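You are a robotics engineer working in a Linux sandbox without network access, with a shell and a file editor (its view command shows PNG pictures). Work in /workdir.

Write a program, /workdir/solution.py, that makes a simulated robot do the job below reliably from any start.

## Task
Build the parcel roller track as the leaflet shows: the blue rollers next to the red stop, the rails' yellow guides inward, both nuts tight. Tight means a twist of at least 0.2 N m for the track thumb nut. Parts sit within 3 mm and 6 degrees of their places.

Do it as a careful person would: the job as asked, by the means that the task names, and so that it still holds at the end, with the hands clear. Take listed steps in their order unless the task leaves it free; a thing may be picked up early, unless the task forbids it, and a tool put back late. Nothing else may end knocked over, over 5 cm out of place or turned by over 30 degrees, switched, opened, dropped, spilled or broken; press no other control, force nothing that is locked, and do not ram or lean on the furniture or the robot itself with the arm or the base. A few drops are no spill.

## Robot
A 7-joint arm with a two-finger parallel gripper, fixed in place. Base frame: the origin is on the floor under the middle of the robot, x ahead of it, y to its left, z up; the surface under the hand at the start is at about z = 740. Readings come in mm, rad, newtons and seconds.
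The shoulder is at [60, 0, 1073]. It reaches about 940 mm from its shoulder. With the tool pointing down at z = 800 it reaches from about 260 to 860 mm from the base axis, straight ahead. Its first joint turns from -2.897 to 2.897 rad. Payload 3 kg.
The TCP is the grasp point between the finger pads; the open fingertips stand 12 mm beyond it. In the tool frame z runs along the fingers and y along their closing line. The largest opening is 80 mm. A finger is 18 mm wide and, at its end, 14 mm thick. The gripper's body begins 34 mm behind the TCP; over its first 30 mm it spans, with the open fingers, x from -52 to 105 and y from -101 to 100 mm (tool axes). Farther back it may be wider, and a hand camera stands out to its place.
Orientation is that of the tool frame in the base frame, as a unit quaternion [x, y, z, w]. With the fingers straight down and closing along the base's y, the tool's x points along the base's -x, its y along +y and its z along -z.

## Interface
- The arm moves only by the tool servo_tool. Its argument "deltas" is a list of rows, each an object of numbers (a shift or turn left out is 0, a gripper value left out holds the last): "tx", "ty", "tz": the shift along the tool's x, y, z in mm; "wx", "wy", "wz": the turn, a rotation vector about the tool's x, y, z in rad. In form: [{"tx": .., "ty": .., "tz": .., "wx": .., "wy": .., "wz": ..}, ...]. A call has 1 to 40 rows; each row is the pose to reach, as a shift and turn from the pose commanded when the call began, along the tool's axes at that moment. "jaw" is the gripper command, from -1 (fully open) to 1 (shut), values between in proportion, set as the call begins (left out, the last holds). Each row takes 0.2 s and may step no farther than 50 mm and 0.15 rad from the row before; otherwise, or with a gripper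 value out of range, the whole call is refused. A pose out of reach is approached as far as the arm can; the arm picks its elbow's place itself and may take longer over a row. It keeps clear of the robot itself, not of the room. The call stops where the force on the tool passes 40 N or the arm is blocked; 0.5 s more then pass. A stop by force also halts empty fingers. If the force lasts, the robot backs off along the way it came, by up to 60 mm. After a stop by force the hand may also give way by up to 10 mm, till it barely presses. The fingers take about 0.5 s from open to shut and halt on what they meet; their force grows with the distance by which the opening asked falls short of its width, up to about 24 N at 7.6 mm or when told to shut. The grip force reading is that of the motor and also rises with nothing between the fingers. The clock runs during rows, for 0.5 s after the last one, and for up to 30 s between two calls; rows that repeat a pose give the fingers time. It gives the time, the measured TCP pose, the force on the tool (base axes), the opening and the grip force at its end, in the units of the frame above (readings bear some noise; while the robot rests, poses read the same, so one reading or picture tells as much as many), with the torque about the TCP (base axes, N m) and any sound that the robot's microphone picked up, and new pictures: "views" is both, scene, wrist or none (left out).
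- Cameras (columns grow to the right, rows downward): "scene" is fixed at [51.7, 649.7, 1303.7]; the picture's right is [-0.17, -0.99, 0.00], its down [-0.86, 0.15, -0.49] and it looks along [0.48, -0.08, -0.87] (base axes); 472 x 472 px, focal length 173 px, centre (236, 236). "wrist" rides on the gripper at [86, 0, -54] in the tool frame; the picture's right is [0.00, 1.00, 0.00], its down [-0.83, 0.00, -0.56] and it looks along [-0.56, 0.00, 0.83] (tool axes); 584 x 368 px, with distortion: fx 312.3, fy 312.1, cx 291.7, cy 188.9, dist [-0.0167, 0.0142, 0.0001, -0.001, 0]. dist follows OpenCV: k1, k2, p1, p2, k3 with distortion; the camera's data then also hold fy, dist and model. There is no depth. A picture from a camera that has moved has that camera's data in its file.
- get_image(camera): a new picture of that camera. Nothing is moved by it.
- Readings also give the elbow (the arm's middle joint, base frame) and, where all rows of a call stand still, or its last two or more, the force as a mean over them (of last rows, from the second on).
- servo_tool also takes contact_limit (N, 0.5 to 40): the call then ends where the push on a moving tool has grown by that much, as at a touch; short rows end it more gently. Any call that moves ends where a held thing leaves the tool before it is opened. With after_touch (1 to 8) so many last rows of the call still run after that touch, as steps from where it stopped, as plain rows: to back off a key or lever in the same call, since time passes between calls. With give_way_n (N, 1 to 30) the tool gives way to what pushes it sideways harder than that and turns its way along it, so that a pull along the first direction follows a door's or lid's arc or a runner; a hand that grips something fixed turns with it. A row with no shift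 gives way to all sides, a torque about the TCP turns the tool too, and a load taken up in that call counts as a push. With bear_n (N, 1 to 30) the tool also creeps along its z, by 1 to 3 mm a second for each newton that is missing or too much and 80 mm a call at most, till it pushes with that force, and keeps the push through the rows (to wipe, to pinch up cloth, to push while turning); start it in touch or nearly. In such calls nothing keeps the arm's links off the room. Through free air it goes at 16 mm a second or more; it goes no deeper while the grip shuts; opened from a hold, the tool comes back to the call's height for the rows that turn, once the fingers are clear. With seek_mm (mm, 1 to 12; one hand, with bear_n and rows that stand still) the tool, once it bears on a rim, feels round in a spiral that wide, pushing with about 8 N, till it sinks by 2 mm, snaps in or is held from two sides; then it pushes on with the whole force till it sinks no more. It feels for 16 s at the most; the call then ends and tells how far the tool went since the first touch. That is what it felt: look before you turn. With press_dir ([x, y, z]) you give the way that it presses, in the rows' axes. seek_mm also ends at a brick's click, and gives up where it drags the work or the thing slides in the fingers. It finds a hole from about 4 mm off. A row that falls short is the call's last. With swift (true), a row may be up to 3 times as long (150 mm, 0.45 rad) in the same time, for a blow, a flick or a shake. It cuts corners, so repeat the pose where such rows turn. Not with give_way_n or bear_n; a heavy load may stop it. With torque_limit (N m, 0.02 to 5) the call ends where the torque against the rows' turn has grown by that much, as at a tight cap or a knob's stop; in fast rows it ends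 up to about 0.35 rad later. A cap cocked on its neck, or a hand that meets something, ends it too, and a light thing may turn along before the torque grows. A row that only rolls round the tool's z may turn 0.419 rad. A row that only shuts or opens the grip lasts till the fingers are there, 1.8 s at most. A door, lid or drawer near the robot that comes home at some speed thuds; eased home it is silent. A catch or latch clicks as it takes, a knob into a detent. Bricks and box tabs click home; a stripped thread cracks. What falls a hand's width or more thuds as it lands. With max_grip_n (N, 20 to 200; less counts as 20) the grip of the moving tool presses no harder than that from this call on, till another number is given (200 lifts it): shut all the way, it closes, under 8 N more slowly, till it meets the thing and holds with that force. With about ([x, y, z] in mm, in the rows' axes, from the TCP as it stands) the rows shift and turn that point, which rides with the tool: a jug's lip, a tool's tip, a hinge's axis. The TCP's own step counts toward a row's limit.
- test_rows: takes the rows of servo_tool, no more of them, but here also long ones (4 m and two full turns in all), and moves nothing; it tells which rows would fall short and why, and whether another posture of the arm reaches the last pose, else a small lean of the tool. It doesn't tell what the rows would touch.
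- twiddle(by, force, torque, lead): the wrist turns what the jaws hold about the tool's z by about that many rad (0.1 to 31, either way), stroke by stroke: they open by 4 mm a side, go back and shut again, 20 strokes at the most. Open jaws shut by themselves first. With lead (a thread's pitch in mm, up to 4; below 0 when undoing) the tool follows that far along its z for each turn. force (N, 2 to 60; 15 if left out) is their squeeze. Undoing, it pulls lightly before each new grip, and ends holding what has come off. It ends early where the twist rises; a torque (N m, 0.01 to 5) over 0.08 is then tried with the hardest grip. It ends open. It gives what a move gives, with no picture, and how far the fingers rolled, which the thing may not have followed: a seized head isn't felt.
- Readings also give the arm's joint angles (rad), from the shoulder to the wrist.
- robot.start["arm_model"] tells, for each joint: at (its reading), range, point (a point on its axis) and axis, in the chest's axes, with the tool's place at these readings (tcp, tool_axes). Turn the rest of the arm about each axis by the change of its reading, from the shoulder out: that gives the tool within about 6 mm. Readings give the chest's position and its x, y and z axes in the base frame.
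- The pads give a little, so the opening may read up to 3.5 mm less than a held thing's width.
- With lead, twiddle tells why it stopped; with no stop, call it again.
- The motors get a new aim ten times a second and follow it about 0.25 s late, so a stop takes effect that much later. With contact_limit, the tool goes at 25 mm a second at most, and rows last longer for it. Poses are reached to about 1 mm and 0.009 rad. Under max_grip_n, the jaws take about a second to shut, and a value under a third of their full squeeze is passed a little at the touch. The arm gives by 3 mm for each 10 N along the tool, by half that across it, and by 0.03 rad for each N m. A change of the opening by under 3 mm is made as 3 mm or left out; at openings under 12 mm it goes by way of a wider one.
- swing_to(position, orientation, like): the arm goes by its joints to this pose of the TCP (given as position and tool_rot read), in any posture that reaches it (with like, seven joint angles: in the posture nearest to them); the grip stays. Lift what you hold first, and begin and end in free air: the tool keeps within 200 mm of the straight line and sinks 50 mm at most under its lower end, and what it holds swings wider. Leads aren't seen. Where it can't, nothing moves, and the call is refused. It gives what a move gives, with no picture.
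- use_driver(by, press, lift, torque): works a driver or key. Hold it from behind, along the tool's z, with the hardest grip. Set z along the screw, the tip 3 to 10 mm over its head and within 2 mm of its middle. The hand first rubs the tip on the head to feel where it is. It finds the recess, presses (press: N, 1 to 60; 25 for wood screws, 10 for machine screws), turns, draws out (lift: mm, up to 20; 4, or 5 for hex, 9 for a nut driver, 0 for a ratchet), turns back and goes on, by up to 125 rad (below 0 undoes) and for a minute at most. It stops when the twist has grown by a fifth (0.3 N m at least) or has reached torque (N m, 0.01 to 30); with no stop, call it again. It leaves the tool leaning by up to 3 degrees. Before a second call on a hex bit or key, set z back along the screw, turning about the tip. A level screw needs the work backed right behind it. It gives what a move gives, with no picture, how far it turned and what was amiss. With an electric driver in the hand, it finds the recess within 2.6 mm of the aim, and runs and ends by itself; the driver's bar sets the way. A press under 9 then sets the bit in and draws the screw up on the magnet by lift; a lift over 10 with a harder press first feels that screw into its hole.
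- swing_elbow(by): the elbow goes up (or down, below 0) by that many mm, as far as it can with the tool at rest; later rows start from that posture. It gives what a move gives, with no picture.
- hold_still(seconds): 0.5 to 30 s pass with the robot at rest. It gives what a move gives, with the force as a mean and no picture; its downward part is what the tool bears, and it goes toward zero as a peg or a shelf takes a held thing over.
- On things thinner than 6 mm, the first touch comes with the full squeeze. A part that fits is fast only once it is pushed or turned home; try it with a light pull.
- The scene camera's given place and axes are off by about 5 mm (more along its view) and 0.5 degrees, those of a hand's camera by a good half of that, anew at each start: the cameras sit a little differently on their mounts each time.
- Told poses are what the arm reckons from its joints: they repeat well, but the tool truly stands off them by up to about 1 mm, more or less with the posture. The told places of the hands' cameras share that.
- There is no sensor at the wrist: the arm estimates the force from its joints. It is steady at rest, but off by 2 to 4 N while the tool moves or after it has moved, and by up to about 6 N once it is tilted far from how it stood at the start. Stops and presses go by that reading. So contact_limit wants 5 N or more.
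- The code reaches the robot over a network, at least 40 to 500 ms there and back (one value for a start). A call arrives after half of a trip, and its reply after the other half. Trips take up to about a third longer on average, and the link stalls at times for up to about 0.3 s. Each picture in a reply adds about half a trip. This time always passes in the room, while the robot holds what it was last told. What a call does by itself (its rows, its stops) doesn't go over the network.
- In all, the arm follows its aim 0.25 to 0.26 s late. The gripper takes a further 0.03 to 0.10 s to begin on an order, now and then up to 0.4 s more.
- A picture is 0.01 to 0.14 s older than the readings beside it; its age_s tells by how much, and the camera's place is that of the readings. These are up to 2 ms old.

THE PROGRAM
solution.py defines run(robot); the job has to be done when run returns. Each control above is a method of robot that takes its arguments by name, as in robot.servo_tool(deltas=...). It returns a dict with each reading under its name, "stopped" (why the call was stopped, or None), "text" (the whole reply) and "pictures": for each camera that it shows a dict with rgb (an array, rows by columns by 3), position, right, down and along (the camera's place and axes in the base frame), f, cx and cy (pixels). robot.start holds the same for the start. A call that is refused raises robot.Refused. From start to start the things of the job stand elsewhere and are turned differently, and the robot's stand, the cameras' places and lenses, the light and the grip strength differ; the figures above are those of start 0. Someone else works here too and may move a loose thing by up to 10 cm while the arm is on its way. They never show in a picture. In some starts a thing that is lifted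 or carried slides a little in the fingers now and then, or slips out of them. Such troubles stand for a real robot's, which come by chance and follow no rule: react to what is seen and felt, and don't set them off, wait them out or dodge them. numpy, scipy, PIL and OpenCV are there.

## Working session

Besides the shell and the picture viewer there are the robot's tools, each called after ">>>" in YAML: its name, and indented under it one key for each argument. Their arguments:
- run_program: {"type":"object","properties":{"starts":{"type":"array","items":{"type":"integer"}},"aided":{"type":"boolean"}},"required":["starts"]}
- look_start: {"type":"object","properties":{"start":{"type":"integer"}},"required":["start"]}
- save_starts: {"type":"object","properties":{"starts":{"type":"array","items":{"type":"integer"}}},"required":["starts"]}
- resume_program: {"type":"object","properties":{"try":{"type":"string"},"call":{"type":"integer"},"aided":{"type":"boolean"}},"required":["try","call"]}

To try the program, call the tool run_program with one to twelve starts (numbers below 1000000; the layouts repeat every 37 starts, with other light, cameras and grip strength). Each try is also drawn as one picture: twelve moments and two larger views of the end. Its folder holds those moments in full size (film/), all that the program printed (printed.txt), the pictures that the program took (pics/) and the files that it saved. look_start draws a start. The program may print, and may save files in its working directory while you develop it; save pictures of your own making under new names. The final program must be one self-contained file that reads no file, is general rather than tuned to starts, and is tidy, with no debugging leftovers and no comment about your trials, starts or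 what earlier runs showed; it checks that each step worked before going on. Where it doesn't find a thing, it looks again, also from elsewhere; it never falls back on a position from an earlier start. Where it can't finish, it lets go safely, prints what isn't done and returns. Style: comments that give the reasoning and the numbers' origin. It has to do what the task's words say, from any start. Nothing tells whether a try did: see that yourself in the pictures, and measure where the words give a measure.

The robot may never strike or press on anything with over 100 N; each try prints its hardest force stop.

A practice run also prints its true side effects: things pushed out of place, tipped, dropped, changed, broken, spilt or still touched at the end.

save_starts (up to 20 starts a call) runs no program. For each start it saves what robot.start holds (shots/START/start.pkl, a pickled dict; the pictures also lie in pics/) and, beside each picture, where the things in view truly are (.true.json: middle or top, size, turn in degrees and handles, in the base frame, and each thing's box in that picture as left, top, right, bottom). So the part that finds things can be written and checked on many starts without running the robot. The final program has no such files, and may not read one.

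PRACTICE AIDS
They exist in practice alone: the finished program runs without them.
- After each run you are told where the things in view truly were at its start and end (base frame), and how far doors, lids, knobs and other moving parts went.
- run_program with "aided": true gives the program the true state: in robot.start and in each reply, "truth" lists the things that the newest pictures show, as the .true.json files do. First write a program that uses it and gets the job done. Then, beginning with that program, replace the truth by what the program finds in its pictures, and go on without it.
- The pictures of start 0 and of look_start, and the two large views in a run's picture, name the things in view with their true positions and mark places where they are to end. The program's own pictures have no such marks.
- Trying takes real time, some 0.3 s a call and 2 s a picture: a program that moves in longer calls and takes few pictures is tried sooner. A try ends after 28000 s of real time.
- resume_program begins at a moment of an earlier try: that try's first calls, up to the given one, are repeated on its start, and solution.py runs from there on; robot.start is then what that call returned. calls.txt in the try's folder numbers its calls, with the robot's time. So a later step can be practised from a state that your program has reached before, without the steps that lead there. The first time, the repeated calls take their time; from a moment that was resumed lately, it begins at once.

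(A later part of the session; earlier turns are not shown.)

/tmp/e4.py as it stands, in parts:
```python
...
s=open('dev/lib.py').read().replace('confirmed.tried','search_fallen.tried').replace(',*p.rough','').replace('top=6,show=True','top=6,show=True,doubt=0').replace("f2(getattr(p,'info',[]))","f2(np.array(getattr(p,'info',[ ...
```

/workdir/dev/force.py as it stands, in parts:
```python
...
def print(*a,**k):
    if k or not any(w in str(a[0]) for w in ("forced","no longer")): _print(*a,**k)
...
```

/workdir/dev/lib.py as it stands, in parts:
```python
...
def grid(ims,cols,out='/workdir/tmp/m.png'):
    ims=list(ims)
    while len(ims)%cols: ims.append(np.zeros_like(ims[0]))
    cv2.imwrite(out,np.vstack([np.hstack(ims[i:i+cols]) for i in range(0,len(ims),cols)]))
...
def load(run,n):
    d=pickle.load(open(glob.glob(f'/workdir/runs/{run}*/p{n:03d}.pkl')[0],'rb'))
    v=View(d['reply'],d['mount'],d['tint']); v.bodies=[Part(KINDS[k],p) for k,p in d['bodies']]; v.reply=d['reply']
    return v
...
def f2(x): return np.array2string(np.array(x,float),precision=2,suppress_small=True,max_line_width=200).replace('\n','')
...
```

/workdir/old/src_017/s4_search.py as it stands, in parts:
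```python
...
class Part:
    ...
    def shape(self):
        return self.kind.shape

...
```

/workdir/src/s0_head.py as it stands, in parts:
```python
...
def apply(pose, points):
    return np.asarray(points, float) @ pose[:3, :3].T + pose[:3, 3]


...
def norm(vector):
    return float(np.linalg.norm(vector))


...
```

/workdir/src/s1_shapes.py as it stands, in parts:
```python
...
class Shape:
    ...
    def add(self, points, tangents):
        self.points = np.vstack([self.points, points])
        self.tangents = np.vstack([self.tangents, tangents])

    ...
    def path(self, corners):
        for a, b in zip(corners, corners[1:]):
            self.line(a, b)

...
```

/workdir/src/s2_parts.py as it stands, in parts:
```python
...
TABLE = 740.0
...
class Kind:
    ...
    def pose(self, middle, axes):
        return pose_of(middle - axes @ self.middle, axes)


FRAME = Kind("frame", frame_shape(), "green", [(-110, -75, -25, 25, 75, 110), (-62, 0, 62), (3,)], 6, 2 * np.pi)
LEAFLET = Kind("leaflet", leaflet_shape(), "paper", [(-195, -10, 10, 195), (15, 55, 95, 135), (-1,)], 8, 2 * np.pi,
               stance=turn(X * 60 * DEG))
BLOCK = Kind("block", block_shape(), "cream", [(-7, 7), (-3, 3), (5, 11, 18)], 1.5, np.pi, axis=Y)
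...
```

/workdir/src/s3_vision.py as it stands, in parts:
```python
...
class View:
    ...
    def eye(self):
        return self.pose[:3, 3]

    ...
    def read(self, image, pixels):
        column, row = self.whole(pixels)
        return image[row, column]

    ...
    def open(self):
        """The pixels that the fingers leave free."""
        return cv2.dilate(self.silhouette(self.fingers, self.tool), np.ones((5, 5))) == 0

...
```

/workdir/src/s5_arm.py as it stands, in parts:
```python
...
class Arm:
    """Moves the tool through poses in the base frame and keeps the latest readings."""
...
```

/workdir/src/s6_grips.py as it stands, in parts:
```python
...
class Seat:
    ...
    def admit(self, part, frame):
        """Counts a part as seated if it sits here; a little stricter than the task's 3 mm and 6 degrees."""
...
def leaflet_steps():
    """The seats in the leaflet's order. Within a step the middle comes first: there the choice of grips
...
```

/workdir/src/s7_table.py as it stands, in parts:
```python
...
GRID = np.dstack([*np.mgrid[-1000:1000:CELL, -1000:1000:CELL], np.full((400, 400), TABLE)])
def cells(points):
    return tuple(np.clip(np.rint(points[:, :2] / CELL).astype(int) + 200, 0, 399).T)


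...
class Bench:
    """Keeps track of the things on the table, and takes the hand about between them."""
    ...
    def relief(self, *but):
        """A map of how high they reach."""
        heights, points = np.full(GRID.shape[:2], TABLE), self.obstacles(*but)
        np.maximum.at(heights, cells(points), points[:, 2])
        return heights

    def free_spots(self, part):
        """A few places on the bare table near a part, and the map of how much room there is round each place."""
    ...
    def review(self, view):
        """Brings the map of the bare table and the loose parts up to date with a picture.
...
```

```bash
cd /workdir && cat dev/mock.py dev/ed.py; nproc; ls runs | tail -12; ls shots | wc -l; python dev/ev.py 024 "" 14 | cut -c1-420
```

```text
# Offline stand-in for the robot: kinematics, a ray-cast picture, crude contacts.  usage: mock.py SEED [DROP_RATE] [flags]
import sys,os,time,json,glob,pickle,warnings
os.makedirs('/workdir/tmp/mock',exist_ok=True); os.chdir('/workdir/tmp/mock')
for f in glob.glob('p*.pkl'): os.remove(f)
exec(compile(open('/workdir/solution.py').read(),'solution.py','exec'))
seed=int(sys.argv[1]); rate=float(sys.argv[2]) if len(sys.argv)>2 else 0; flags=sys.argv[3:]; rng=np.random.default_rng(seed)
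d=pickle.load(open(glob.glob(f'/workdir/runs/017_start{1+seed%4}/p030.pkl')[0].replace('p030','p0%02d'%{1:12,2:20,3:20,4:20}[1+seed%4]),'rb'))
K={k.name:k for k in (FRAME,BLOCK,STEEL,BLUE,STOP,RAIL,NUT,LEAFLET)}
world=[Part(K[k],p) for k,p in d['bodies']]; FR=world[0]
start=pickle.load(open('/workdir/shots/1/start.pkl','rb')); MOUNT=nudged(told_mount(start),np.r_[rng.normal(0,2,3),rng.normal(0,.004,3)])
FR.pose[2,3]=TABLE
def paint(kind):
    sh=kind.shape
    if kind is FRAME:
        g=(45,100,70); B=[((-140.2,-88,0),(140.2,88,6))]
        for s in (-1,1):
            bx=lambda x,y,z:B.append(tuple(np.sort(np.array([x,(s*y[0],s*y[1]),z],float),axis=1).T))
            bx((-140.2,140.2),(53.4,56.8),(0,30)); bx((-140.2,140.2),(71.2,88),(0,30)); bx((-140.2,140.2),(53.4,88),(0,20))
            xs=[-140.2]+[x+k for x in STATIONS for k in (-11.2,11.2)]+[140.2]
            for a,b in zip(xs[::2],xs[1::2]): bx((a,b),(56.8,71.2),(0,30))
            bx((SOCKET_X-10.4,SOCKET_X+10.4),(31.4,34.5),(0,28)); bx((SOCKET_X+s*8.4,SOCKET_X+s*10.4),(-34.5,34.5),(0,28))
        return [(b,g) for b in B],[(x,(110,115,120)) for x in sh.drums]
    if kind is BLOCK:
        B=[((-8.5,-4.5,0),(8.5,4.5,1.9)),((-10,-6,1.9),(10,6,14))]+[(tuple(np.sort(np.array([(s*(3.35+1.9*k/6),s*10),(-6,6),(1.9,19+k/2)]),axis=1).T)) for s in (-1,1) for k in range(7)]
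        return [(b,(215,205,180)) for b in B],[]
    c={BLOCK:(215,205,180),STEEL:(150,152,158),BLUE:(35,75,170),STOP:(170,35,35),NUT:(40,41,44),LEAFLET:(205,200,185),RAIL:(200,205,215)}[kind]
    bc=[c]*len(sh.boxes); dc=[c]*len(sh.drums)
    if kind is RAIL: bc[1]=(200,160,30)
    if kind in ROLLERS: dc[1]=(25,25,25); dc[2]=(190,190,195)
    if kind is RAIL: return list(zip(sh.boxes,bc)),[((np.array([x,0,2.]),3.6,2.05),(70,72,75)) for x in (-125,0,125)]
    return list(zip(sh.boxes,bc)),list(zip(sh.drums,dc))
PAINT={k:paint(k) for k in K.values()}; L=unit(np.array([.35,-.2,.9]))
def render(reply):
    v=View(reply,MOUNT); H,W=368,584; S=2
    if not hasattr(render,'r'):
        px=(np.mgrid[:H*S,:W*S][::-1].reshape(2,-1).T+.5)/S-.5; render.r=(v.rays(px)@v.pose[:3,:3]).reshape(H*S,W*S,3).astype('f4')
    rays=render.r; depth=(TABLE-v.eye[2])/np.minimum(rays@v.pose[2,:3].astype('f4'),-1e-3); im=np.zeros((H*S,W*S,3),'f4')+np.float32([128,135,140])
    fs=finger_shape(reply['width'])
    items=[(PAINT[b.kind],b.pose,b.kind) for b in world]+[(([(b,(50,48,48) if i%4==0 else (170,172,178)) for i,b in enumerate(fs.boxes)],[]),v.tool,None)]
    for (boxes,drums),pose,kind in items:
        R=pose[:3,:3].T@v.pose[:3,:3]; e=apply(inverse(pose),v.eye); light=pose[:3,:3].T@L
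        for geo,col in boxes+drums:
            lo,hi=(np.array(geo[0]),np.array(geo[1])) if len(geo)==2 else (geo[0]-(geo[1],geo[1],geo[2]),geo[0]+(geo[1],geo[1],geo[2]))
            px=(v.project(apply(pose,list(product(*zip(lo,hi)))))+.5)*S; a=np.clip(px.min(0)-6,0,[W*S,H*S]).astype(int); b=np.clip(px.max(0)+6,0,[W*S,H*S]).astype(int)
            if (b<=a).any(): continue
            sl=np.s_[a[1]:b[1],a[0]:b[0]]; r=rays[sl]@R.T.astype('f4'); r[np.abs(r)<1e-7]=1e-7
            t0,t1=(lo-e).astype('f4')/r,(hi-e).astype('f4')/r; tn,tf=np.minimum(t0,t1),np.maximum(t0,t1)
            if len(geo)==2:
                t=tn.max(2); hit=t<tf.min(2); n=-np.sign(r)*(tn==t[...,None])
            else:
                s=(e-geo[0])[:2]; sq=(r[...,:2]**2).sum(2); ne=-(r[...,:2]@s)/sq; ins=ne**2-(s@s-geo[1]**2)/sq; ch=np.sqrt(np.maximum(ins,0))
                t=np.maximum(ne-ch,tn[...,2]); hit=(ins>0)&(t<np.minimum(ne+ch,tf[...,2]))
                n=np.where((ne-ch>tn[...,2])[...,None],np.dstack([(s+r[...,:2]*t[...,None])/geo[1],0*t]),-np.sign(r)*Z)
            hit&=(t>1)&(t<depth[sl]); sh=0.62+0.42*(n[hit]@light)
            if kind is STEEL: sh=sh*(1+.45*np.sin(7*n[hit]@light))
            if kind is FRAME: sh=sh*(0.55+0.015*np.minimum(30,e[2]+(r[...,2]*t)[hit]))
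            depth[sl][hit]=t[hit]; im[sl][hit]=sh[:,None]*col
    im=cv2.GaussianBlur(cv2.resize(im,(W,H),interpolation=cv2.INTER_AREA),(0,0),.6)+rng.normal(0,1.2,(H,W,1))
    return np.clip(im,0,255).astype('u1')
SEATS=leaflet_steps()
def ground(p,but):
    z=TABLE; q=apply(p.pose,p.shape.skin[::2])
    for b in world:
        if b is but or b.kind is LEAFLET or norm(b.middle-p.middle)>b.kind.radius+p.kind.radius+80: continue
        s=b.skin; h={}
        for c,zz in zip(map(tuple,np.rint(s[:,:2]/4)),s[:,2]): h[c]=max(h.get(c,0),zz)
        z=max([z]+[h[c]-(zz-p.bottom) for c,zz in zip(map(tuple,np.rint(q[:,:2]/4)),q[:,2]) if c in h])
    return z
def seat_of(p):
    for s in SEATS:
        if s.kind is p.kind or s.kind in ROLLERS and p.kind in ROLLERS:
            o=inverse(FR.pose@s.pose)@p.pose; m=FR.pose[:3,:3].T@(p.middle-apply(FR.pose@s.pose,p.kind.middle))
            if norm(m[:2])<3 and -6<m[2]<30 and (p.kind in ROLLERS or o[2,2]>.99): return s,m[2]-s.thread
    return None,None
def settle_part(p,scatter=0):
    s,dz=seat_of(p)
    if s and not scatter: p.pose=shifted(p.pose,-Z*dz); return
    A=p.pose[:3,:3]
    if scatter and p.kind is not RAIL: A=turn(Z*rng.normal(0,.5))@(Rotation.random(random_state=rng.integers(1e6)).as_matrix() if p.kind not in ROLLERS else A)
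    ups=[Z] if p.kind is RAIL else [unit(A[2]*(1,1,0))] if p.kind in ROLLERS else [Z,-Z,unit(unit(A[2]*(1,1,0))*.974+Z*.225)] if p.kind is NUT else [X,-X,Y,-Y,Z,-Z]
    up=max(ups,key=lambda u:A[2]@u); w=np.cross(A@up,Z); A=turn(unit(w)*angle_between(A@up,Z))@A
    p.pose=p.kind.pose(p.middle+rng.normal(0,scatter+1e-6,3),A); p.pose=shifted(p.pose,Z*(ground(p,p)-p.bottom))
    print('   mock: rests',p.kind.name,apply(inverse(FR.pose),p.middle).round(),A[2].round(2))
class Robot:
    class Refused(Exception): pass
    def __init__(s): s.start=start; s.pose=tool_pose(start); s.width=80.; s.held=None; s.t=0; s.fall=None; s.calls=0; s.moved=False
    def reply(s,stopped=None,views=None):
        s.calls+=1; r=dict(position=list(s.pose[:3,3]),tool_rot=list(Rotation.from_matrix(s.pose[:3,:3]).as_quat()),width=s.width,time_s=s.t,stopped=stopped,text='',contact_force=[0,0,0],pictures={}); r['joint angles']=[0]*7
        if views=='wrist': r['pictures']={'wrist':dict(start['pictures']['wrist'])}; r['pictures']['wrist']['rgb']=render(r)
        return r
    def test_rows(s,deltas): return dict(text='',stopped=None)
    def twiddle(s,by,**k):
        s.width=40; r=s.reply(); p=min(world,key=lambda b:norm(b.middle-s.pose[:3,3])); left=apply(inverse(FR.pose),p.pose[:3,3])[2]-46; dz=min(left,2.6)
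        p.pose=shifted(p.pose,-Z*dz); s.pose=shifted(s.pose,-Z*dz); r=s.reply('the twist at the wrist rose to the torque asked for' if left<2.6 else None); r['fingers rolled']=dz*2*np.pi; r['strokes']=1; return r
    def servo_tool(s,deltas,jaw=None,views=None,**o):
        assert 1<=len(deltas)<=40; base=s.pose; last=np.eye(4); stopped=None; json.dumps([deltas,o,jaw])
        if jaw is not None:
            w=40*(1-jaw)
            if s.held and w>s.width: p,s.held=s.held,None; settle_part(p)
            if not s.held and w<s.width:
                for p in world[2:]:
                    q=apply(inverse(s.pose),p.skin); q=q[(np.abs(q[:,0])<9)&(q[:,2]>-6)&(q[:,2]<12)&(np.abs(q[:,1])<s.width/2+1)]
                    if len(q) and np.ptp(q[:,1])>w:
                        s.held=p; s.hold=shifted(inverse(s.pose)@p.pose,-Y*(q[:,1].max()+q[:,1].min())/2); w=np.ptp(q[:,1])-1; s.fall=rng.integers(3,30) if rng.random()<rate else None; s.jam='jam' in flags and rng.random()<.25; break
            s.width=w
        for row in deltas:
            st=pose_of([row['tx'],row['ty'],row['tz']],turn([row['wx'],row['wy'],row['wz']]))
            if norm((st-last)[:3,3])>50 or turn_between(st,last)>0.15: print('REFUSED',norm((st-last)[:3,3]),turn_between(st,last)); raise s.Refused('step')
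            last=st; s.pose=base@st; s.t+=.2
            if s.held:
                p=s.held; p.pose=s.pose@s.hold; se,dz=seat_of(p); up=max(TABLE-p.bottom,(9*s.jam-dz) if se else 0)
                if up>0: s.pose=shifted(s.pose,Z*up); p.pose=s.pose@s.hold; stopped='force' if 'contact_limit' in o and up>1 else None
                if not se:
                    for b in world:
                        if b is not p and norm(b.middle-p.middle)<b.kind.radius+p.kind.radius and b.distance(p.skin[::2]).min()<-1.5: print('   mock: LOAD HITS',b.kind.name,apply(inverse(FR.pose),p.middle).round())
                if s.fall is not None:
                    s.fall-=1
                    if s.fall<0: s.held=None; s.width=0; settle_part(p,0 if se else 8); stopped='the held thing left the tool'
            hand=hand_shape(round(s.width))
            for b in world:
                if b is not s.held and norm(b.middle-s.pose[:3,3])<b.kind.radius+200:
                    q=apply(inverse(s.pose),b.skin[::2]); g=hand.distance(q).min()
                    if g<-0.7: print('   mock: HAND HITS',b.kind.name,round(g,1),apply(inverse(FR.pose),s.pose[:3,3]).round())
            if apply(s.pose,hand.corners)[:,2].min()<TABLE-.5: print('   mock: HAND HITS table')
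            if stopped: break
        s.t+=.5; return s.reply(stopped,views)
robot=Robot(); t=time.time(); run(robot)
print('mock end',round(robot.t),'s',robot.calls,'calls',round(time.time()-t),'real; seated',sum(seat_of(p)[0] is not None and abs(seat_of(p)[1]+seat_of(p)[0].thread)<2.5 for p in world[2:]),'of',len(world)-2)
def sub(f,a,b,n=1):
    f='/workdir/'+f; s=open(f).read(); assert a in s,(f,a); open(f,'w').write(s.replace(a,b,n))
def between(f,a,b,new):
    f='/workdir/'+f; s=open(f).read(); i=s.index(a); j=s.index(b,i) if b else len(s); open(f,'w').write(s[:i]+new+s[j:])
2
023_start0
023_start1
023_start4
023_start6
024_start12
024_start13
024_start14
024_start15
024_start16
024_start17
024_start8
024_start9
37
== 024_start12
block -50 far: P1w20L0/0 DROP(114,-154,50) p17:block(172,-146,6)^0,1,0@.84 P1w20L0/0 
block 50 far: P1w20L0/0 DROP(86,-73,77) p24:block(64,-156,10)^0,1,0@.85 P1w20L0/0 
block -100 far: P3w12L0/0 DROP(-75,68,74) p31:block(-73,115,6)^0,1,0@.88 P3w12L0/0 
block 100 far: P3w20L0/0 DROP(187,-189,52) p38:block(139,-126,10)^1,0,0@.92 P3w12L0/0 
block -50 near: P6w20L2/2>214,-242,6 DROP(94,-176,54) p48:block(118,-126,11)^0,0,1@.86 P3w20L0/0 
block 50 near: P8w20L9/9>-215,-158,6 p56:block(-206,-152,6)^0,1,0@.82 P7w12L1/1>218,-238,10 p61:block(207,-237,10)^-1,0,0@.87 P8w20L1/1>191,17,6 p66:block(203,15,6)^0,1,0@.85 P7w20L1/1>-215,-158,6 p71:block(-204,-151,6)^0,1,0@.91 P22w12L50/30>226,-206,1 p76:block(228,-205,11)^0,0,1@.91 P3w12L0/0 
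block -100 near: **GAVEUP** P7w20L2/2>195,-235,6 p84:block(207,-235,6)^0,1,0@.87 P7w20L2/2>-215,-158,6 p89:block(-206,-151,6)^0,1,0@.81 P24w20L51/30>226,-206,1 T:pose p95:block(208,-235,6)^0,1,0@.90 P7w20L2/2>-215,-158,6 p100:block(-202,-154,6)^0,1,0@.85 P24w20L51/30>226,-206,1 T:pose p106:block(207,-235,6)^0,1,0@.87 P7w20L1/1>-215,-158,6 ..+14
block 100 near: P7w20L1/1>-215,-158,6 p144:block(-204,-155,6)^0,1,0@.85 P24w20L51/30>226,-206,1 T:pose p150:block(206,-234,6)^0,1,0@.80 P7w20L1/1>-215,-158,6 p155:block(-206,-151,6)^0,1,0@.86 P24w20L51/30>226,-206,1 T:pose p161:block(205,-233,6)^0,1,0@.88 P7w20L2/2>-215,-158,6 p166:block(-204,-151,6)^0,1,0@.84 P24w20L51/30>226,-206,1 T:pose ..+6
blue roller 50: P1w26L0/0 DROP(48,1,81) p201:blue(50,2,37)^0,1,0@.81 
red stop: **GAVEUP** P1w14L0/0>130,0,6 DROP(125,9,92) p209:stop(175,29,10)^1,0,-.1@.88 P9w60L5/5>198,-186,13 p219:stop(229,-198,7)^1,0,0@.85 P8w60L0/0>203,-183,7 p224:stop(233,-194,7)^1,0,0@.85 P8w60L0/0>203,-183,7 p229:stop(233,-194,7)^1,0,0@.84 P8w60L0/0>203,-183,7 p234:stop(231,-195,7)^1,0,0@.78 P8w60L0/0>203,-183,7 p239:stop(232,-193,7)^1,0,0@.86 ..+20
== 024_start13
block -50 far: P1w20L0/0 DROP(145,-281,51) p17:block(175,-264,7)^0,1,0@.76 P1w20L0/0 
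block -50 near: P1w20L0/0 DROP(-30,-74,81) p36:block(-30,-74,40)^-1,0,0@.72 P24w12L50/30>245,-174,2 p41:block(245,-175,11)^0,0,1@.85 P1w20L0/0 
block 50 near: P2w20L0/0 DROP(108,-168,50) p48:block(173,-195,6)^0,1,0@.74 P3w12L0/0 
block -100 near: P25w20L50/30>281,-229,1 DROP(274,-226,59) p55:block(255,-214,10)^1,0,0@.76 P7w20L2/2>159,-254,7 p60:block(170,-256,7)^0,1,0@.88 P22w12L50/30>272,-211,2 p65:block(274,-213,11)^0,0,1@.83 P3w12L0/0 
block 100 near: P24w20L51/30>261,-192,1 p73:block(257,-198,6)^0,1,0@.77 P6w20L2/2>270,-224,6 p78:block(282,-227,6)^0,1,0@.86 P24w20L50/30>247,-192,1 p83:block(248,-192,11)^0,0,1@.87 P3w20L0/0 
steel roller -50: P1w26L0/0 DROP(-49,-1,90) p94:steel(-46,-2,41)^0,1,.1@.73 P2w26L4/0 
steel roller -100: P3w26L11/11 DROP(-174,-11,75) p102:steel(-178,-20,16)^0,1,.1@.79 P1w26L4/0 
red stop: **GAVEUP** P1w14L0/0>130,0,6 DROP(157,-20,75) p118:stop(249,-45,7)^1,0,0@.78 P6w60L0/0>272,-197,7 p128:stop(241,-190,7)^1,0,0@.84 P6w60L1/1>272,-197,7 p133:stop(240,-189,7)^1,0,0@.81 P6w60L0/0>272,-197,7 p138:stop(241,-190,7)^1,0,0@.87 P6w60L0/0>272,-197,7 p143:stop(240,-189,7)^1,0,0@.83 P6w60L0/0>272,-197,7 p148:stop(240,-189,7)^1,0,0@.83 ..+21
== 024_start14
block 0 far: P1w20L0/0 DROP(1,65,79) p15:block(0,63,30)^0,0,1@.89 
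block 50 far: P1w20L0/0 DROP(106,-74,75) p22:block(53,-68,35)^0,1,0@.89 P1w20L0/0 
block -100 far: P3w12L0/0 FA 
block 100 far: P3w20L0/0 DROP(88,4,69) p35:block(55,8,11)^0,1,0@.85 P3w20L0/0 
block 50 near: P28w20L51/30>222,-144,0 p49:block(221,-144,11)^0,0,1@.89 P1w20L0/0 
block 100 near: **GAVEUP** P6w20L1/1>215,-177,6 p60:block(203,-177,6)^0,1,0@.87 P6w20L1/1>215,-177,6 p65:block(204,-176,6)^0,1,0@.84 P6w20L1/1>215,-177,6 p70:block(205,-177,6)^0,1,0@.84 P6w20L1/1>215,-177,6 p75:block(204,-177,6)^0,1,0@.84 P6w20L1/1>215,-177,6 p80:block(204,-176,6)^0,1,0@.82 P6w20L2/2>215,-176,6 p85:block(204,-176,6)^0,1,0@.85 P6w20L2/2>215,-176,6 ..+19
steel roller 0: P1w26L0/0 DROP(-132,-83,81) p139:steel(-186,-143,17)^0,1,0@.86 P1w26L1/0 
blue roller 50: P1w26L0/0 DROP(-158,-151,62) p155:blue(-152,-113,13)^0,1,0@.91 P1w26L0/0 
blue roller 100: P4w26L5/0 DROP(100,0,77) p163:blue(100,1,35)^0,1,0@.82 P3w26L5/0 
red stop: **GAVEUP** P1w14L0/0>130,0,6 DROP(164,-4,79) p171:stop(183,34,7)^1,0,0@.86 P9w60L1/1>325,-130,8 p181:stop(293,-128,7)^1,0,0@.85 P9w60L0/0>325,-130,7 p186:stop(292,-128,7)^1,0,0@.87 P9w60L0/0>325,-130,8 p191:stop(293,-128,7)^1,0,0@.87 P9w60L0/0>325,-130,7 p196:stop(294,-129,7)^1,0,0@.85 P9w60L0/0>325,-130,8 p201:stop(293,-129,7)^1,0,0@.84 ..+20
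== 024_start15
block 0 far: P1w20L0/0 DROP(145,-115,78) p14:block(194,-84,6)^0,1,0@.84 P1w20L0/0 
block -50 far: P1w20L0/0 DROP(-12,20,47) p21:block(26,-14,17)^0,0,1@.92 P1w20L0/0 
block -100 far: P3w12L0/0 DROP(-4,-11,63) p31:block(28,-26,12)^0,1,0@.84 P3w20L0/0 p32:gone-block p32:block(221,-219,11)^0,0,1@.89 T:were P3w20L0/0 
block 100 far: P3w12L0/0 DROP(96,65,80) p39:block(101,75,36)^0,1,0@.89 P7w20L1/1>196,1,6 p44:block(209,2,7)^0,1,0@.87 P3w20L0/0 
block 50 near: P32w20L51/30>305,-92,0 p58:block(303,-92,11)^0,0,1@.91 P1w20L0/0 
block -100 near: P7w20L1/1>287,-162,6 p66:block(297,-166,6)^0,1,0@.90 P7w20L1/1>227,-54,6 p71:block(216,-55,6)^0,1,0@.85 P23w20L51/30>297,-167,0 p76:block(297,-165,12)^0,0,1@.92 P3w20L0/0 
block 100 near: P7w20L1/1>293,-204,6 p84:block(282,-201,6)^0,1,0@.90 P24w20L51/30>299,-113,0 p89:block(299,-113,11)^0,0,1@.90 P3w20L0/0 
steel roller 0: P1w26L0/0 DROP(-111,-94,90) p96:steel(-112,-171,15)^0,1,0@.71 P1w26L0/0 
blue roller 50: P1w26L0/0 DROP(51,-1,84) p112:blue(68,5,25)^0,1,-.1@.78 P1w26L7/0 
blue roller 100: P2w26L5/0 DROP(99,3,86) p120:blue(119,10,42)^0,1,0@.91 P2w26L1/0 
red stop: **GAVEUP** P1w14L0/0>130,0,6 DROP(261,0,77) p128:stop(279,-41,7)^1,0,0@.82 P6w60L0/0>311,-38,7 p138:stop(277,-38,8)^1,0,0@.91 P6w60L0/0>311,-38,7 p143:stop(278,-38,7)^1,0,0@.87 P7w60L0/0>267,-106,7 p148:stop(300,-104,7)^1,0,0@.80 P7w60L1/1>301,-49,7 p153:stop(269,-49,7)^1,0,0@.92 P7w60L0/0>301,-49,7 p158:stop(269,-49,8)^1,0,0@.89 ..+20
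== 024_start16
block -100 far: P3w20L0/0 DROP(-2,-36,71) h1 p28:block(-98,22,12)^0,1,0@.88 P3w20L0/0 
block 100 far: P3w12L0/0 DROP(85,47,69) p35:block(91,12,12)^0,1,0@.83 P3w12L0/0 
block -50 near: P3w20L0/0 DROP(88,-114,72) p45:block(90,-187,9)^0,1,0@.86 P3w12L0/0 
block 50 near: P7w20L2/2>186,-252,6 p53:block(175,-246,5)^0,1,0@.88 P8w20L1/1>169,-145,6 p58:block(179,-150,6)^0,1,0@.86 P8w20L2/2>-211,-119,6 p63:block(-220,-123,5)^0,1,0@.85 P6w20L1/1>180,-246,6 p68:block(190,-251,6)^0,1,0@.85 P8w20L1/1>169,-145,5 p73:block(178,-151,6)^0,1,0@.83 P8w20L1/1>-210,-120,5 p78:block(-222,-123,6)^0,1,0@.89 P25w20L52/30>190,-253,0 p83:block(189,-253,10)^0,0,1@.86 ..+1
block -100 near: P6w20L1/1>180,-246,6 p91:block(191,-252,6)^0,1,0@.84 P7w20L0/0>168,-148,5 p96:block(180,-151,6)^0,1,0@.81 P24w20L51/30>190,-253,0 p101:block(190,-254,11)^0,0,1@.84 P3w20L0/0 
block 100 near: **GAVEUP** P7w20L2/2>189,-211,5 p109:block(200,-213,6)^0,1,0@.90 P7w20L1/1>189,-211,5 p114:block(201,-216,6)^0,1,0@.85 P7w20L1/1>189,-211,5 p119:block(200,-214,6)^0,1,0@.81 P7w20L1/1>189,-211,5 p124:block(200,-213,6)^0,1,0@.84 P7w20L1/1>189,-211,5 p129:block(202,-211,6)^0,1,0@.87 P7w20L1/1>189,-211,5 p134:block(199,-214,6)^0,1,0@.87 P7w20L1/1>189,-211,5 ..+19
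steel roller -100: P16w26L30/30 DROP(-174,121,86) p196:steel(-172,120,13)^0,1,0@.78 P1w26L0/0 
blue roller 100: P3w26L10/0 DROP(-171,82,80) p208:blue(-213,32,13)^0,1,0@.88 P2w26L6/0 
red stop: **GAVEUP** P1w14L0/0>130,0,6 DROP(219,-71,74) p216:gone-nut p216:stop(231,-58,7)^1,0,0@.90 p216:nut(246,-10,16)^0,0,1@.82 P8w60L0/0>209,-108,6 p226:stop(241,-114,6)^1,0,0@.81 P9w60L0/0>209,-109,6 p231:stop(239,-114,6)^1,0,0@.84 P8w60L0/0>209,-108,6 p236:stop(240,-113,7)^1,0,0@.85 P8w60L0/0>209,-108,6 p241:stop(240,-114,7)^1,0,0@.82 ..+22
== 024_start17
block -50 near: P2w20L0/0 DROP(-6,-66,79) p35:block(-41,-29,17)^0,0,-1@.73 P3w20L0/0 
block -100 near: P3w12L0/0 DROP(18,-87,81) h1 p48:block(-5,-224,9)^0,1,-.1@.75 P6w20L1/1>270,-175,22 p52:block(-41,-29,17)^0,0,-1@.63 T:were P10w20L3/3>216,-213,7 p56:block(-5,-223,10)^0,1,0@.83 T:were P6w20L1/1>270,-175,22 p61:block(271,-175,11)^0,0,-1@.65 P9w20L1/1>193,-211,6 p66:block(204,-212,6)^0,1,0@.83 ..+5
block 100 near: P8w20L1/1>285,-176,6 p84:block(274,-172,6)^0,1,0@.91 P8w20L2/2>285,-176,6 p88:block(274,-172,6)^0,1,0@.86 T:were P8w20L2/2>264,-167,6 p93:block(275,-172,6)^0,1,0@.83 P24w20L51/30>233,-186,1 p98:block(232,-187,11)^0,0,1@.92 P3w20L0/0 
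steel roller -50: P1w26L0/0 DROP(-50,-1,89) p109:steel(-50,0,36)^0,1,0@.82 
steel roller -100: **GAVEUP** 
== 024_start8
block -50 near: P1w20L0/0 DROP(87,-107,56) p33:block(30,-103,6)^0,1,0@.89 P1w20L0/0 
block 50 near: P3w12L0/0 DROP(50,-69,59) p40:block(21,7,12)^0,1,0@.94 P1w20L0/0 
block -100 near: P7w20L1/1>238,-191,6 p48:block(226,-191,6)^0,1,0@.90 P8w20L1/1>268,-127,6 p53:block(281,-130,6)^0,1,0@.83 P24w20L51/30>188,-161,0 p58:block(188,-163,11)^0,0,1@.90 P3w20L1/0 
block 100 near: P24w20L51/30>223,-168,1 DROP(256,-144,62) p65:block(250,-144,11)^0,0,1@.84 P3w12L0/0 
steel roller 0: P1w26L0/0 DROP(-66,-67,97) p72:steel(-75,-59,43)^0,1,0@.75 P1w26L0/0 
steel roller -50: P5w26L0/0 DROP(-55,0,75) p80:steel(-58,1,35)^0,1,0@.79 P1w26L2/0 
steel roller -100: P1w26L0/0 DROP(-106,-7,82) p88:steel(-102,-8,50)^0,1,.1@.72 P1w26L4/0 
blue roller 100: P2w26L0/0 DROP(99,1,75) p100:blue(100,2,45)^0,1,0@.81 P2w26L0/0 
red stop: **GAVEUP** P1w14L0/0>130,0,6 DROP(195,49,73) p108:stop(189,107,7)^1,0,0@.89 P9w62L0/0>188,-163,7 p118:stop(218,-162,7)^1,0,0@.89 P7w60L0/0>252,-162,7 p123:stop(220,-162,7)^1,0,0@.84 P7w60L0/0>252,-162,7 p128:stop(220,-162,7)^1,0,0@.84 P7w60L0/0>252,-162,7 p133:stop(220,-162,7)^1,0,0@.85 P7w60L0/0>252,-162,7 p138:stop(220,-163,7)^1,0,0@.79 ..+21
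== 024_start9
block 0 far: P1w20L0/0 DROP(121,-98,78) p17:block(165,-162,6)^0,1,0@.90 P1w20L0/0 
block -50 far: P1w20L0/0 DROP(-7,-24,56) p24:block(-7,-22,12)^0,1,0@.86 P1w20L0/0 
block -100 far: P3w20L0/0 DROP(235,-119,54) p34:block(237,-224,6)^0,1,0@.87 P3w20L0/0 
block 50 near: P8w20L1/1>291,-160,6 DROP(165,-161,46) p50:block(160,-182,11)^0,0,1@.88 P1w20L0/0 
block -100 near: P7w20L0/0>187,-173,6 p58:block(176,-171,6)^0,1,0@.94 P7w20L1/1>261,-127,6 p63:block(273,-127,6)^0,1,0@.85 P7w20L1/1>202,-167,6 p68:block(192,-163,6)^0,1,0@.92 P25w20L51/30>282,-129,1 p73:block(283,-129,12)^0,0,1@.94 P3w20L0/0 
block 100 near: P8w20L1/1>276,-122,6 p81:block(287,-124,6)^0,1,0@.87 P24w20L51/30>207,-148,1 p86:block(210,-147,11)^0,0,1@.89 P3w20L0/0 
steel roller -50: P1w26L0/0 DROP(-223,-63,90) p97:steel(-223,-63,17)^0,1,-.1@.83 P1w26L5/0 
steel roller -100: P2w26L5/0 DROP(-133,17,78) p105:steel(-149,-7,18)^0,1,.1@.91 P1w26L8/0 
red stop: **GAVEUP** P1w14L0/0>130,0,6 DROP(136,-2,98) p121:stop(202,45,7)^1,0,0@.90 P6w60L0/0>275,-102,7 p131:stop(244,-95,7)^1,0,0@.85 P7w60L0/0>212,-90,7 p136:stop(244,-95,7)^1,0,0@.89 P7w60L0/0>212,-89,7 p141:stop(243,-95,7)^1,0,0@.87 P7w60L1/1>212,-90,7 p146:stop(244,-96,7)^1,0,0@.85 P7w60L0/0>212,-90,7 p151:stop(244,-95,7)^1,0,0@.92 ..+20
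```

```bash
cd /workdir && cat > dev/plan.py <<'EOF'
# offline bench for the planner: bench_at(run, n) rebuilds the state at picture n
exec(open('/workdir/dev/lib.py').read())
class FakeRobot:
    start=pickle.load(open('/workdir/shots/1/start.pkl','rb'))
    def test_rows(s,deltas): return dict(text='')
def bench_at(run,n):
    arm=Arm(FakeRobot()); seats=leaflet_steps(); b=Bench(arm,seats)
    cache_file=f'/workdir/tmp/bare_{run}.pkl'
    v=load(run,n); b.mount,b.tint=v.pose@np.eye(4),v.tint; arm.reply=v.reply
    if os.path.exists(cache_file): b.bare,b.tabletop=pickle.load(open(cache_file,'rb'))
    else:
        for k in range(6,40):
            w=load(run,k)
            if w.tint is None: continue
            b.review(w)
            if not b.tabletop.any() and sum(x.kind not in (FRAME,LEAFLET) for x in w.bodies)>=20:
                things=np.vstack([apply(x.pose,x.shape.corners) for x in w.bodies if x.kind is not LEAFLET])
                outline=cv2.convexHull(np.array(cells(things),np.int32)[::-1].T.copy())
                b.tabletop|=cv2.dilate(cv2.fillConvexPoly(np.zeros(GRID.shape[:2]),outline,1),np.ones((9,9)))>0
        pickle.dump((b.bare,b.tabletop),open(cache_file,'wb'))
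    for p in v.bodies:
        if p.kind is FRAME: b.frame=p
        elif p.kind is LEAFLET: b.leaflet=p
        elif not any(s.kind is p.kind and not s.part and s.admit(p,b.frame) for s in seats): b.loose.append(p)
    return b
def draw_map(b,extra=(),out='/workdir/tmp/m.png'):
    im=np.zeros((400,400,3),np.uint8); im[b.bare]=(70,70,70); im[b.bare&b.tabletop]=(130,130,130); im[~b.bare&b.tabletop]=(0,0,90)
    r=b.relief(); im[r>TABLE]=np.clip((r[r>TABLE,None]-TABLE)*3+60,0,255)*np.array([0.3,1,0.3])
    for pts,c in extra: im[cells(np.atleast_2d(pts))]=c
    reach=np.linalg.norm((GRID-b.arm.shoulder)[...,:2],axis=2); im[np.abs(reach%200-100)>97.5]//=2
    return cv2.resize(im[150:380,150:400][::-1,::-1],None,fx=3,fy=3,interpolation=cv2.INTER_NEAREST)
EOF
cat > tmp/t1.py <<'EOF'
exec(open('/workdir/dev/plan.py').read())
ims=[]
for run,n in (('024_start14',60),('024_start16',110),('024_start12',84),('024_start17',110)):
    b=bench_at(run,n); p=[x for x in b.loose if x.kind in (BLOCK,STEEL)]
    print(run,[(x.kind.name,f2(x.middle),f2(x.pose[:3,2])) for x in p])
    ims.append(draw_map(b,[(np.array(b.free_spots(p[0])[0]),(255,0,255)),(p[0].skin,(0,255,255))]))
grid(ims,2)
EOF
time python tmp/t1.py
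```

```text
024_start14 [('steel roller', '[183.71 804.39 759.1 ]', '[ 0.72 -0.69  0.  ]'), ('steel roller', '[106.41 723.38 759.1 ]', '[ 0.72 -0.69  0.  ]'), ('steel roller', '[ 67.76 682.98 759.1 ]', '[ 0.72 -0.69  0.  ]')]
024_start16 [('steel roller', '[654.94 482.19 759.1 ]', '[ 0.04 -1.    0.  ]'), ('steel roller', '[599.18 480.72 759.1 ]', '[-0.04  1.    0.  ]'), ('steel roller', '[767.09 486.47 759.1 ]', '[ 0.04 -1.    0.  ]'), ('block', '[520.42 -69.94 746.5 ]', '[ 0.05 -1.   -0.  ]')]
024_start12 [('steel roller', '[177.5  814.82 759.1 ]', '[ 0.57 -0.82  0.  ]'), ('steel roller', '[ 40.52 718.33 759.1 ]', '[ 0.57 -0.82  0.  ]'), ('steel roller', '[ 86.65 750.54 759.1 ]', '[ 0.57 -0.82  0.  ]'), ('block', '[ 96.65 589.91 746.73]', '[ 1.   -0.02 -0.03]')]Traceback (most recent call last):
  File "/workdir/tmp/t1.py", line 4, in <module>
    b=bench_at(run,n); p=[x for x in b.loose if x.kind in (BLOCK,STEEL)]
  File "<string>", line 9, in bench_at
  File "<string>", line 23, in load
IndexError: list index out of range

real	0m3.646s
user	0m3.420s
sys	0m0.341s
```

View /workdir/tmp/m.png

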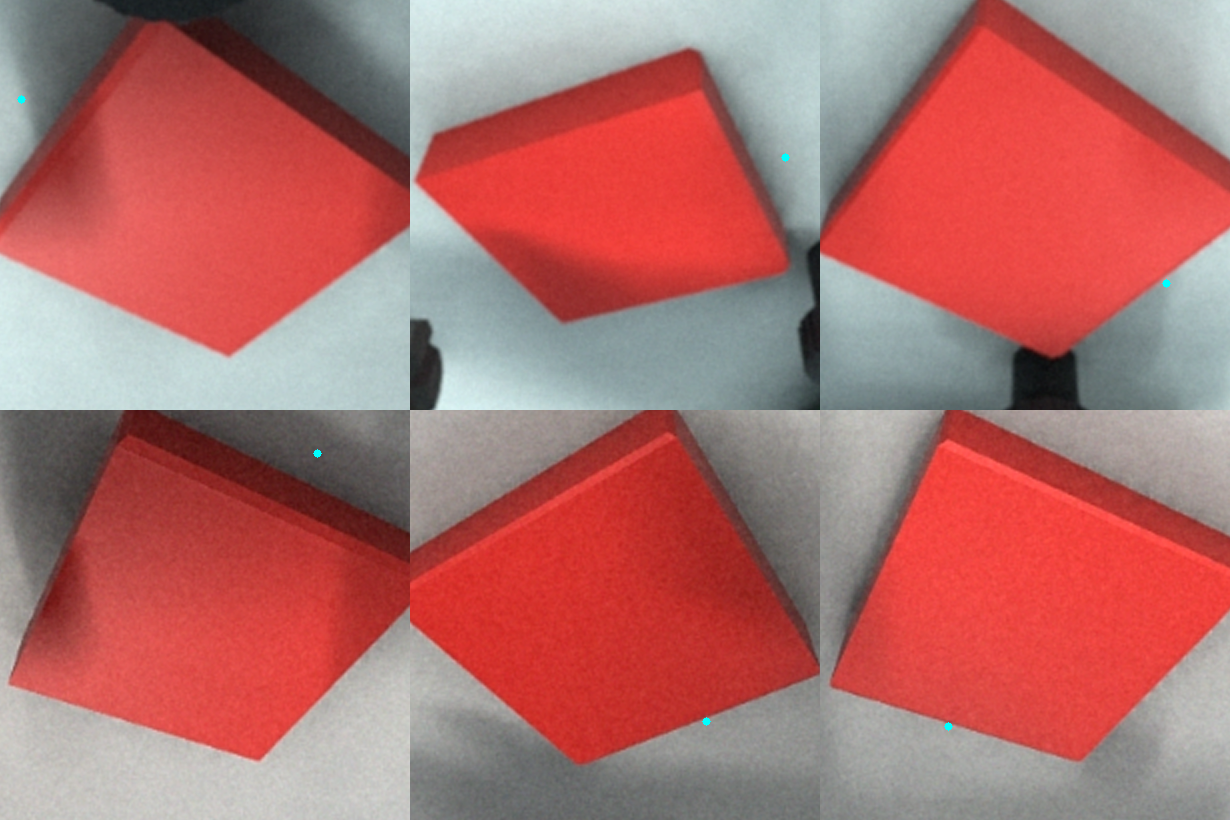

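```bash
cd /workdir && sed -i "s/('024_start17',110)/('024_start17',109)/; s/('024_start14',60)/('024_start14',61)/" tmp/t1.py && python tmp/t1.py | cut -c1-400; tail -5 runs/024_start17/log.txt | cut -c1-250
```

```text
024_start14 [('steel roller', '[183.71 804.39 759.1 ]', '[ 0.72 -0.69  0.  ]'), ('steel roller', '[106.41 723.38 759.1 ]', '[ 0.72 -0.69  0.  ]'), ('steel roller', '[ 67.76 682.98 759.1 ]', '[ 0.72 -0.69  0.  ]'), ('block', '[383.87 320.35 746.77]', '[-0.72  0.69 -0.02]')]
024_start16 [('steel roller', '[654.94 482.19 759.1 ]', '[ 0.04 -1.    0.  ]'), ('steel roller', '[599.18 480.72 759.1 ]', '[-0.04  1.    0.  ]'), ('steel roller', '[767.09 486.47 759.1 ]', '[ 0.04 -1.    0.  ]'), ('block', '[520.42 -69.94 746.5 ]', '[ 0.05 -1.   -0.  ]')]
024_start12 [('steel roller', '[177.5  814.82 759.1 ]', '[ 0.57 -0.82  0.  ]'), ('steel roller', '[ 40.52 718.33 759.1 ]', '[ 0.57 -0.82  0.  ]'), ('steel roller', '[ 86.65 750.54 759.1 ]', '[ 0.57 -0.82  0.  ]'), ('block', '[ 96.65 589.91 746.73]', '[ 1.   -0.02 -0.03]')]
024_start17 [('steel roller', '[232.77 846.81 759.1 ]', '[ 0.76 -0.65  0.  ]')]
  new steel roller [-49.98 -0.25 36.46] up [0.00 1.00 -0.00] 0.82 ((0.92 0.93 0.00 0.93) (0.82 0.78 0.00 0.98) (0.75 0.93 0.00 0.94))
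  off seat [0.02 -0.54 0.25] 0.27
steel roller at -100 941.60 239
  GAVEUP no grip
NOT DONE no grip
```

View /workdir/tmp/m.png

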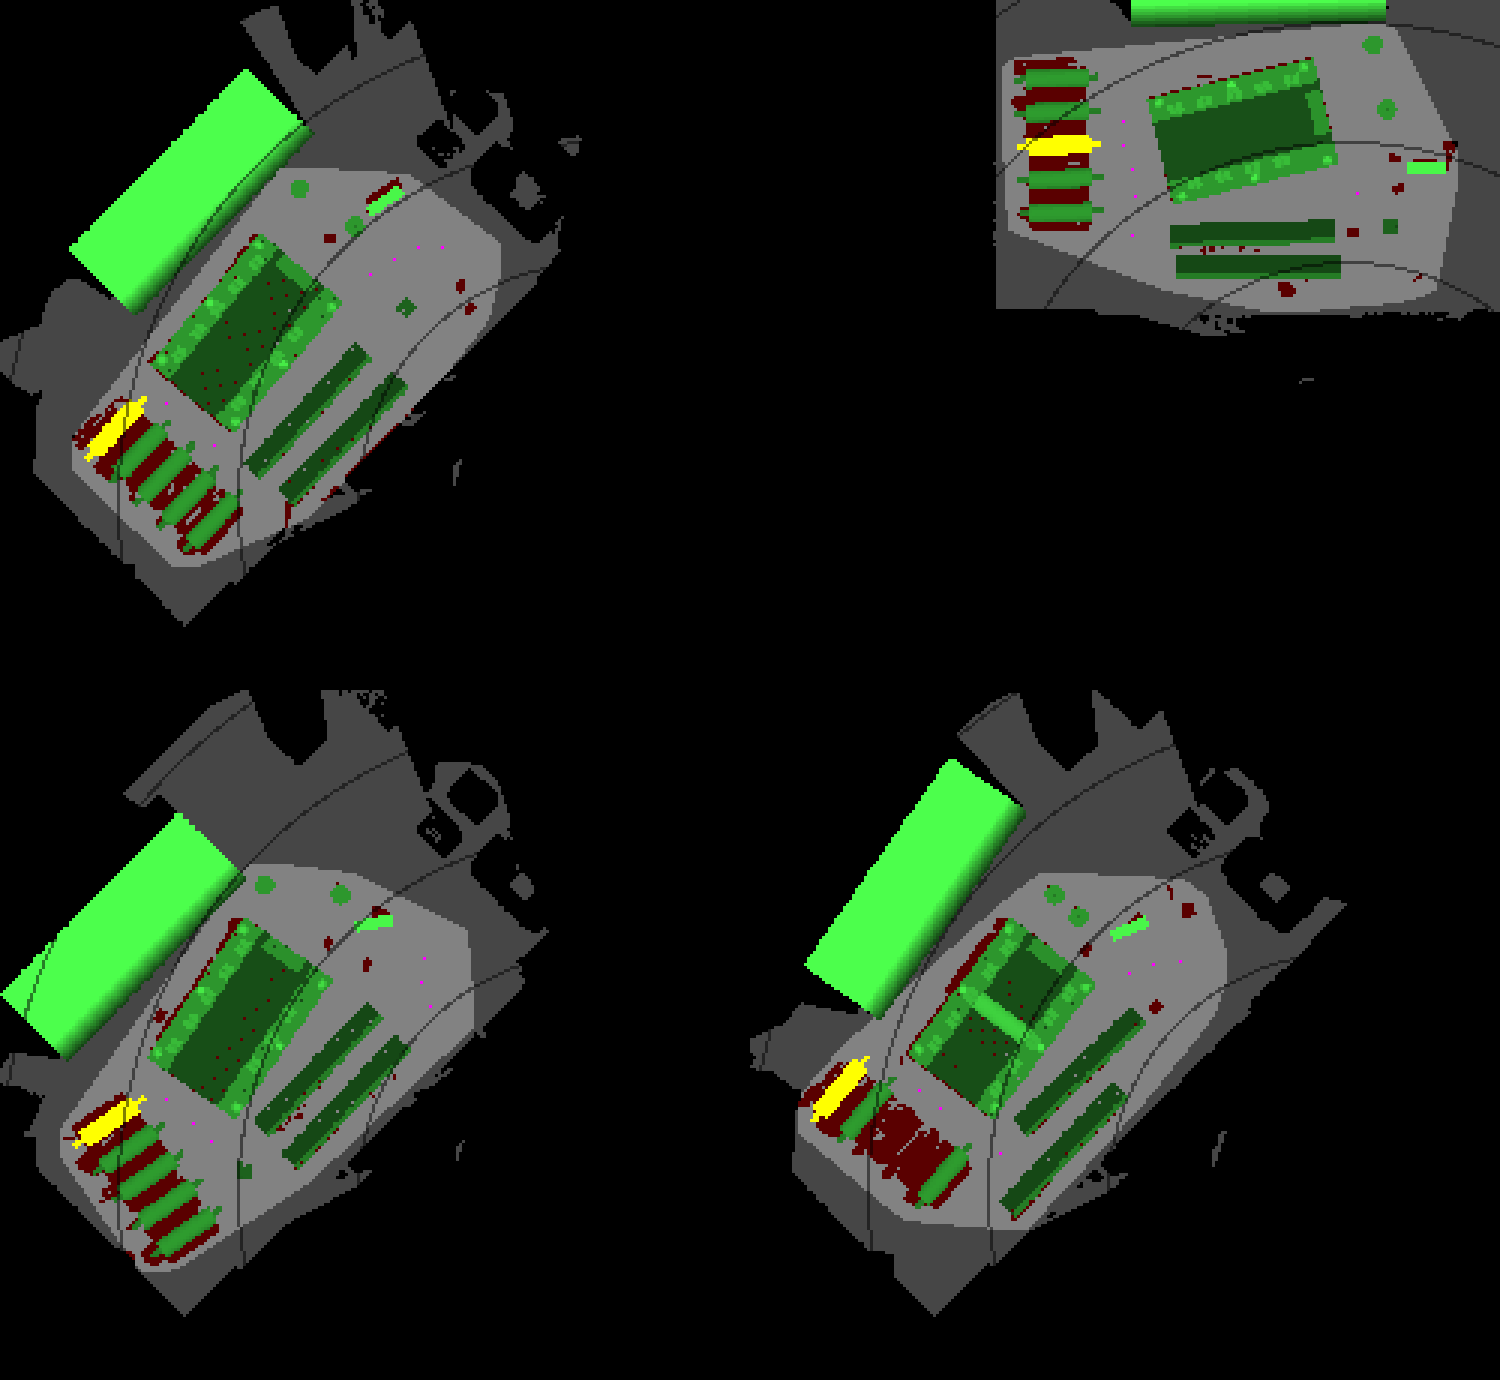

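```bash
cd /workdir && ls shots/17 shots/17/pics; cat > tmp/t2.py <<'EOF'
import json,pickle,glob,numpy as np
for s in range(37):
    st=pickle.load(open(f'/workdir/shots/{s}/start.pkl','rb')); sh=np.add(st['chest position'],st['arm_model']['point'][1])
    T={}
    for f in glob.glob(f'/workdir/shots/{s}/pics/*.true.json'):
        d=json.load(open(f)); d=d if isinstance(d,list) else d.get('things',d)
        for t in d: T[t['name']]=t
    if s==0: print(list(T)); print([t for n,t in T.items() if 'roller' in n][0])
    r={n:np.hypot(*(np.array(t.get('middle',t.get('top')))[:2]-sh[:2])) for n,t in T.items()}
    print(s,sh.round(),'rollers',sorted(round(v) for n,v in r.items() if 'roller' in n and 'board' not in n and 'frame' not in n)[-3:],'nut',[round(v) for n,v in r.items() if 'nut' in n],'frame',[round(v) for n,v in r.items() if 'frame' in n])
EOF
python tmp/t2.py
```

```text
shots/17:
pics
start.pkl

shots/17/pics:
000_scene.json
000_scene.png
000_scene.true.json
000_wrist.json
000_wrist.png
000_wrist.true.json
['track frame', 'bearing block', 'steel roller', 'blue brake roller']
{'name': 'steel roller', 'centre': [253.0, 827.0, 759.0], 'size': [26.0, 139.0, 26.0], 'yaw': 40.0, 'tilt': 0, 'foot_top_z': [746.0, 772.0], 'box': [154, 257, 189, 291]}Traceback (most recent call last):
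  File "/workdir/tmp/t2.py", line 9, in <module>
    r={n:np.hypot(*(np.array(t.get('middle',t.get('top')))[:2]-sh[:2])) for n,t in T.items()}
                    ~~~~~~~~~~~~~~~~~~~~~~~~~~~~~~~~~~~~~~^^^^
IndexError: too many indices for array: array is 0-dimensional, but 1 were indexed
```

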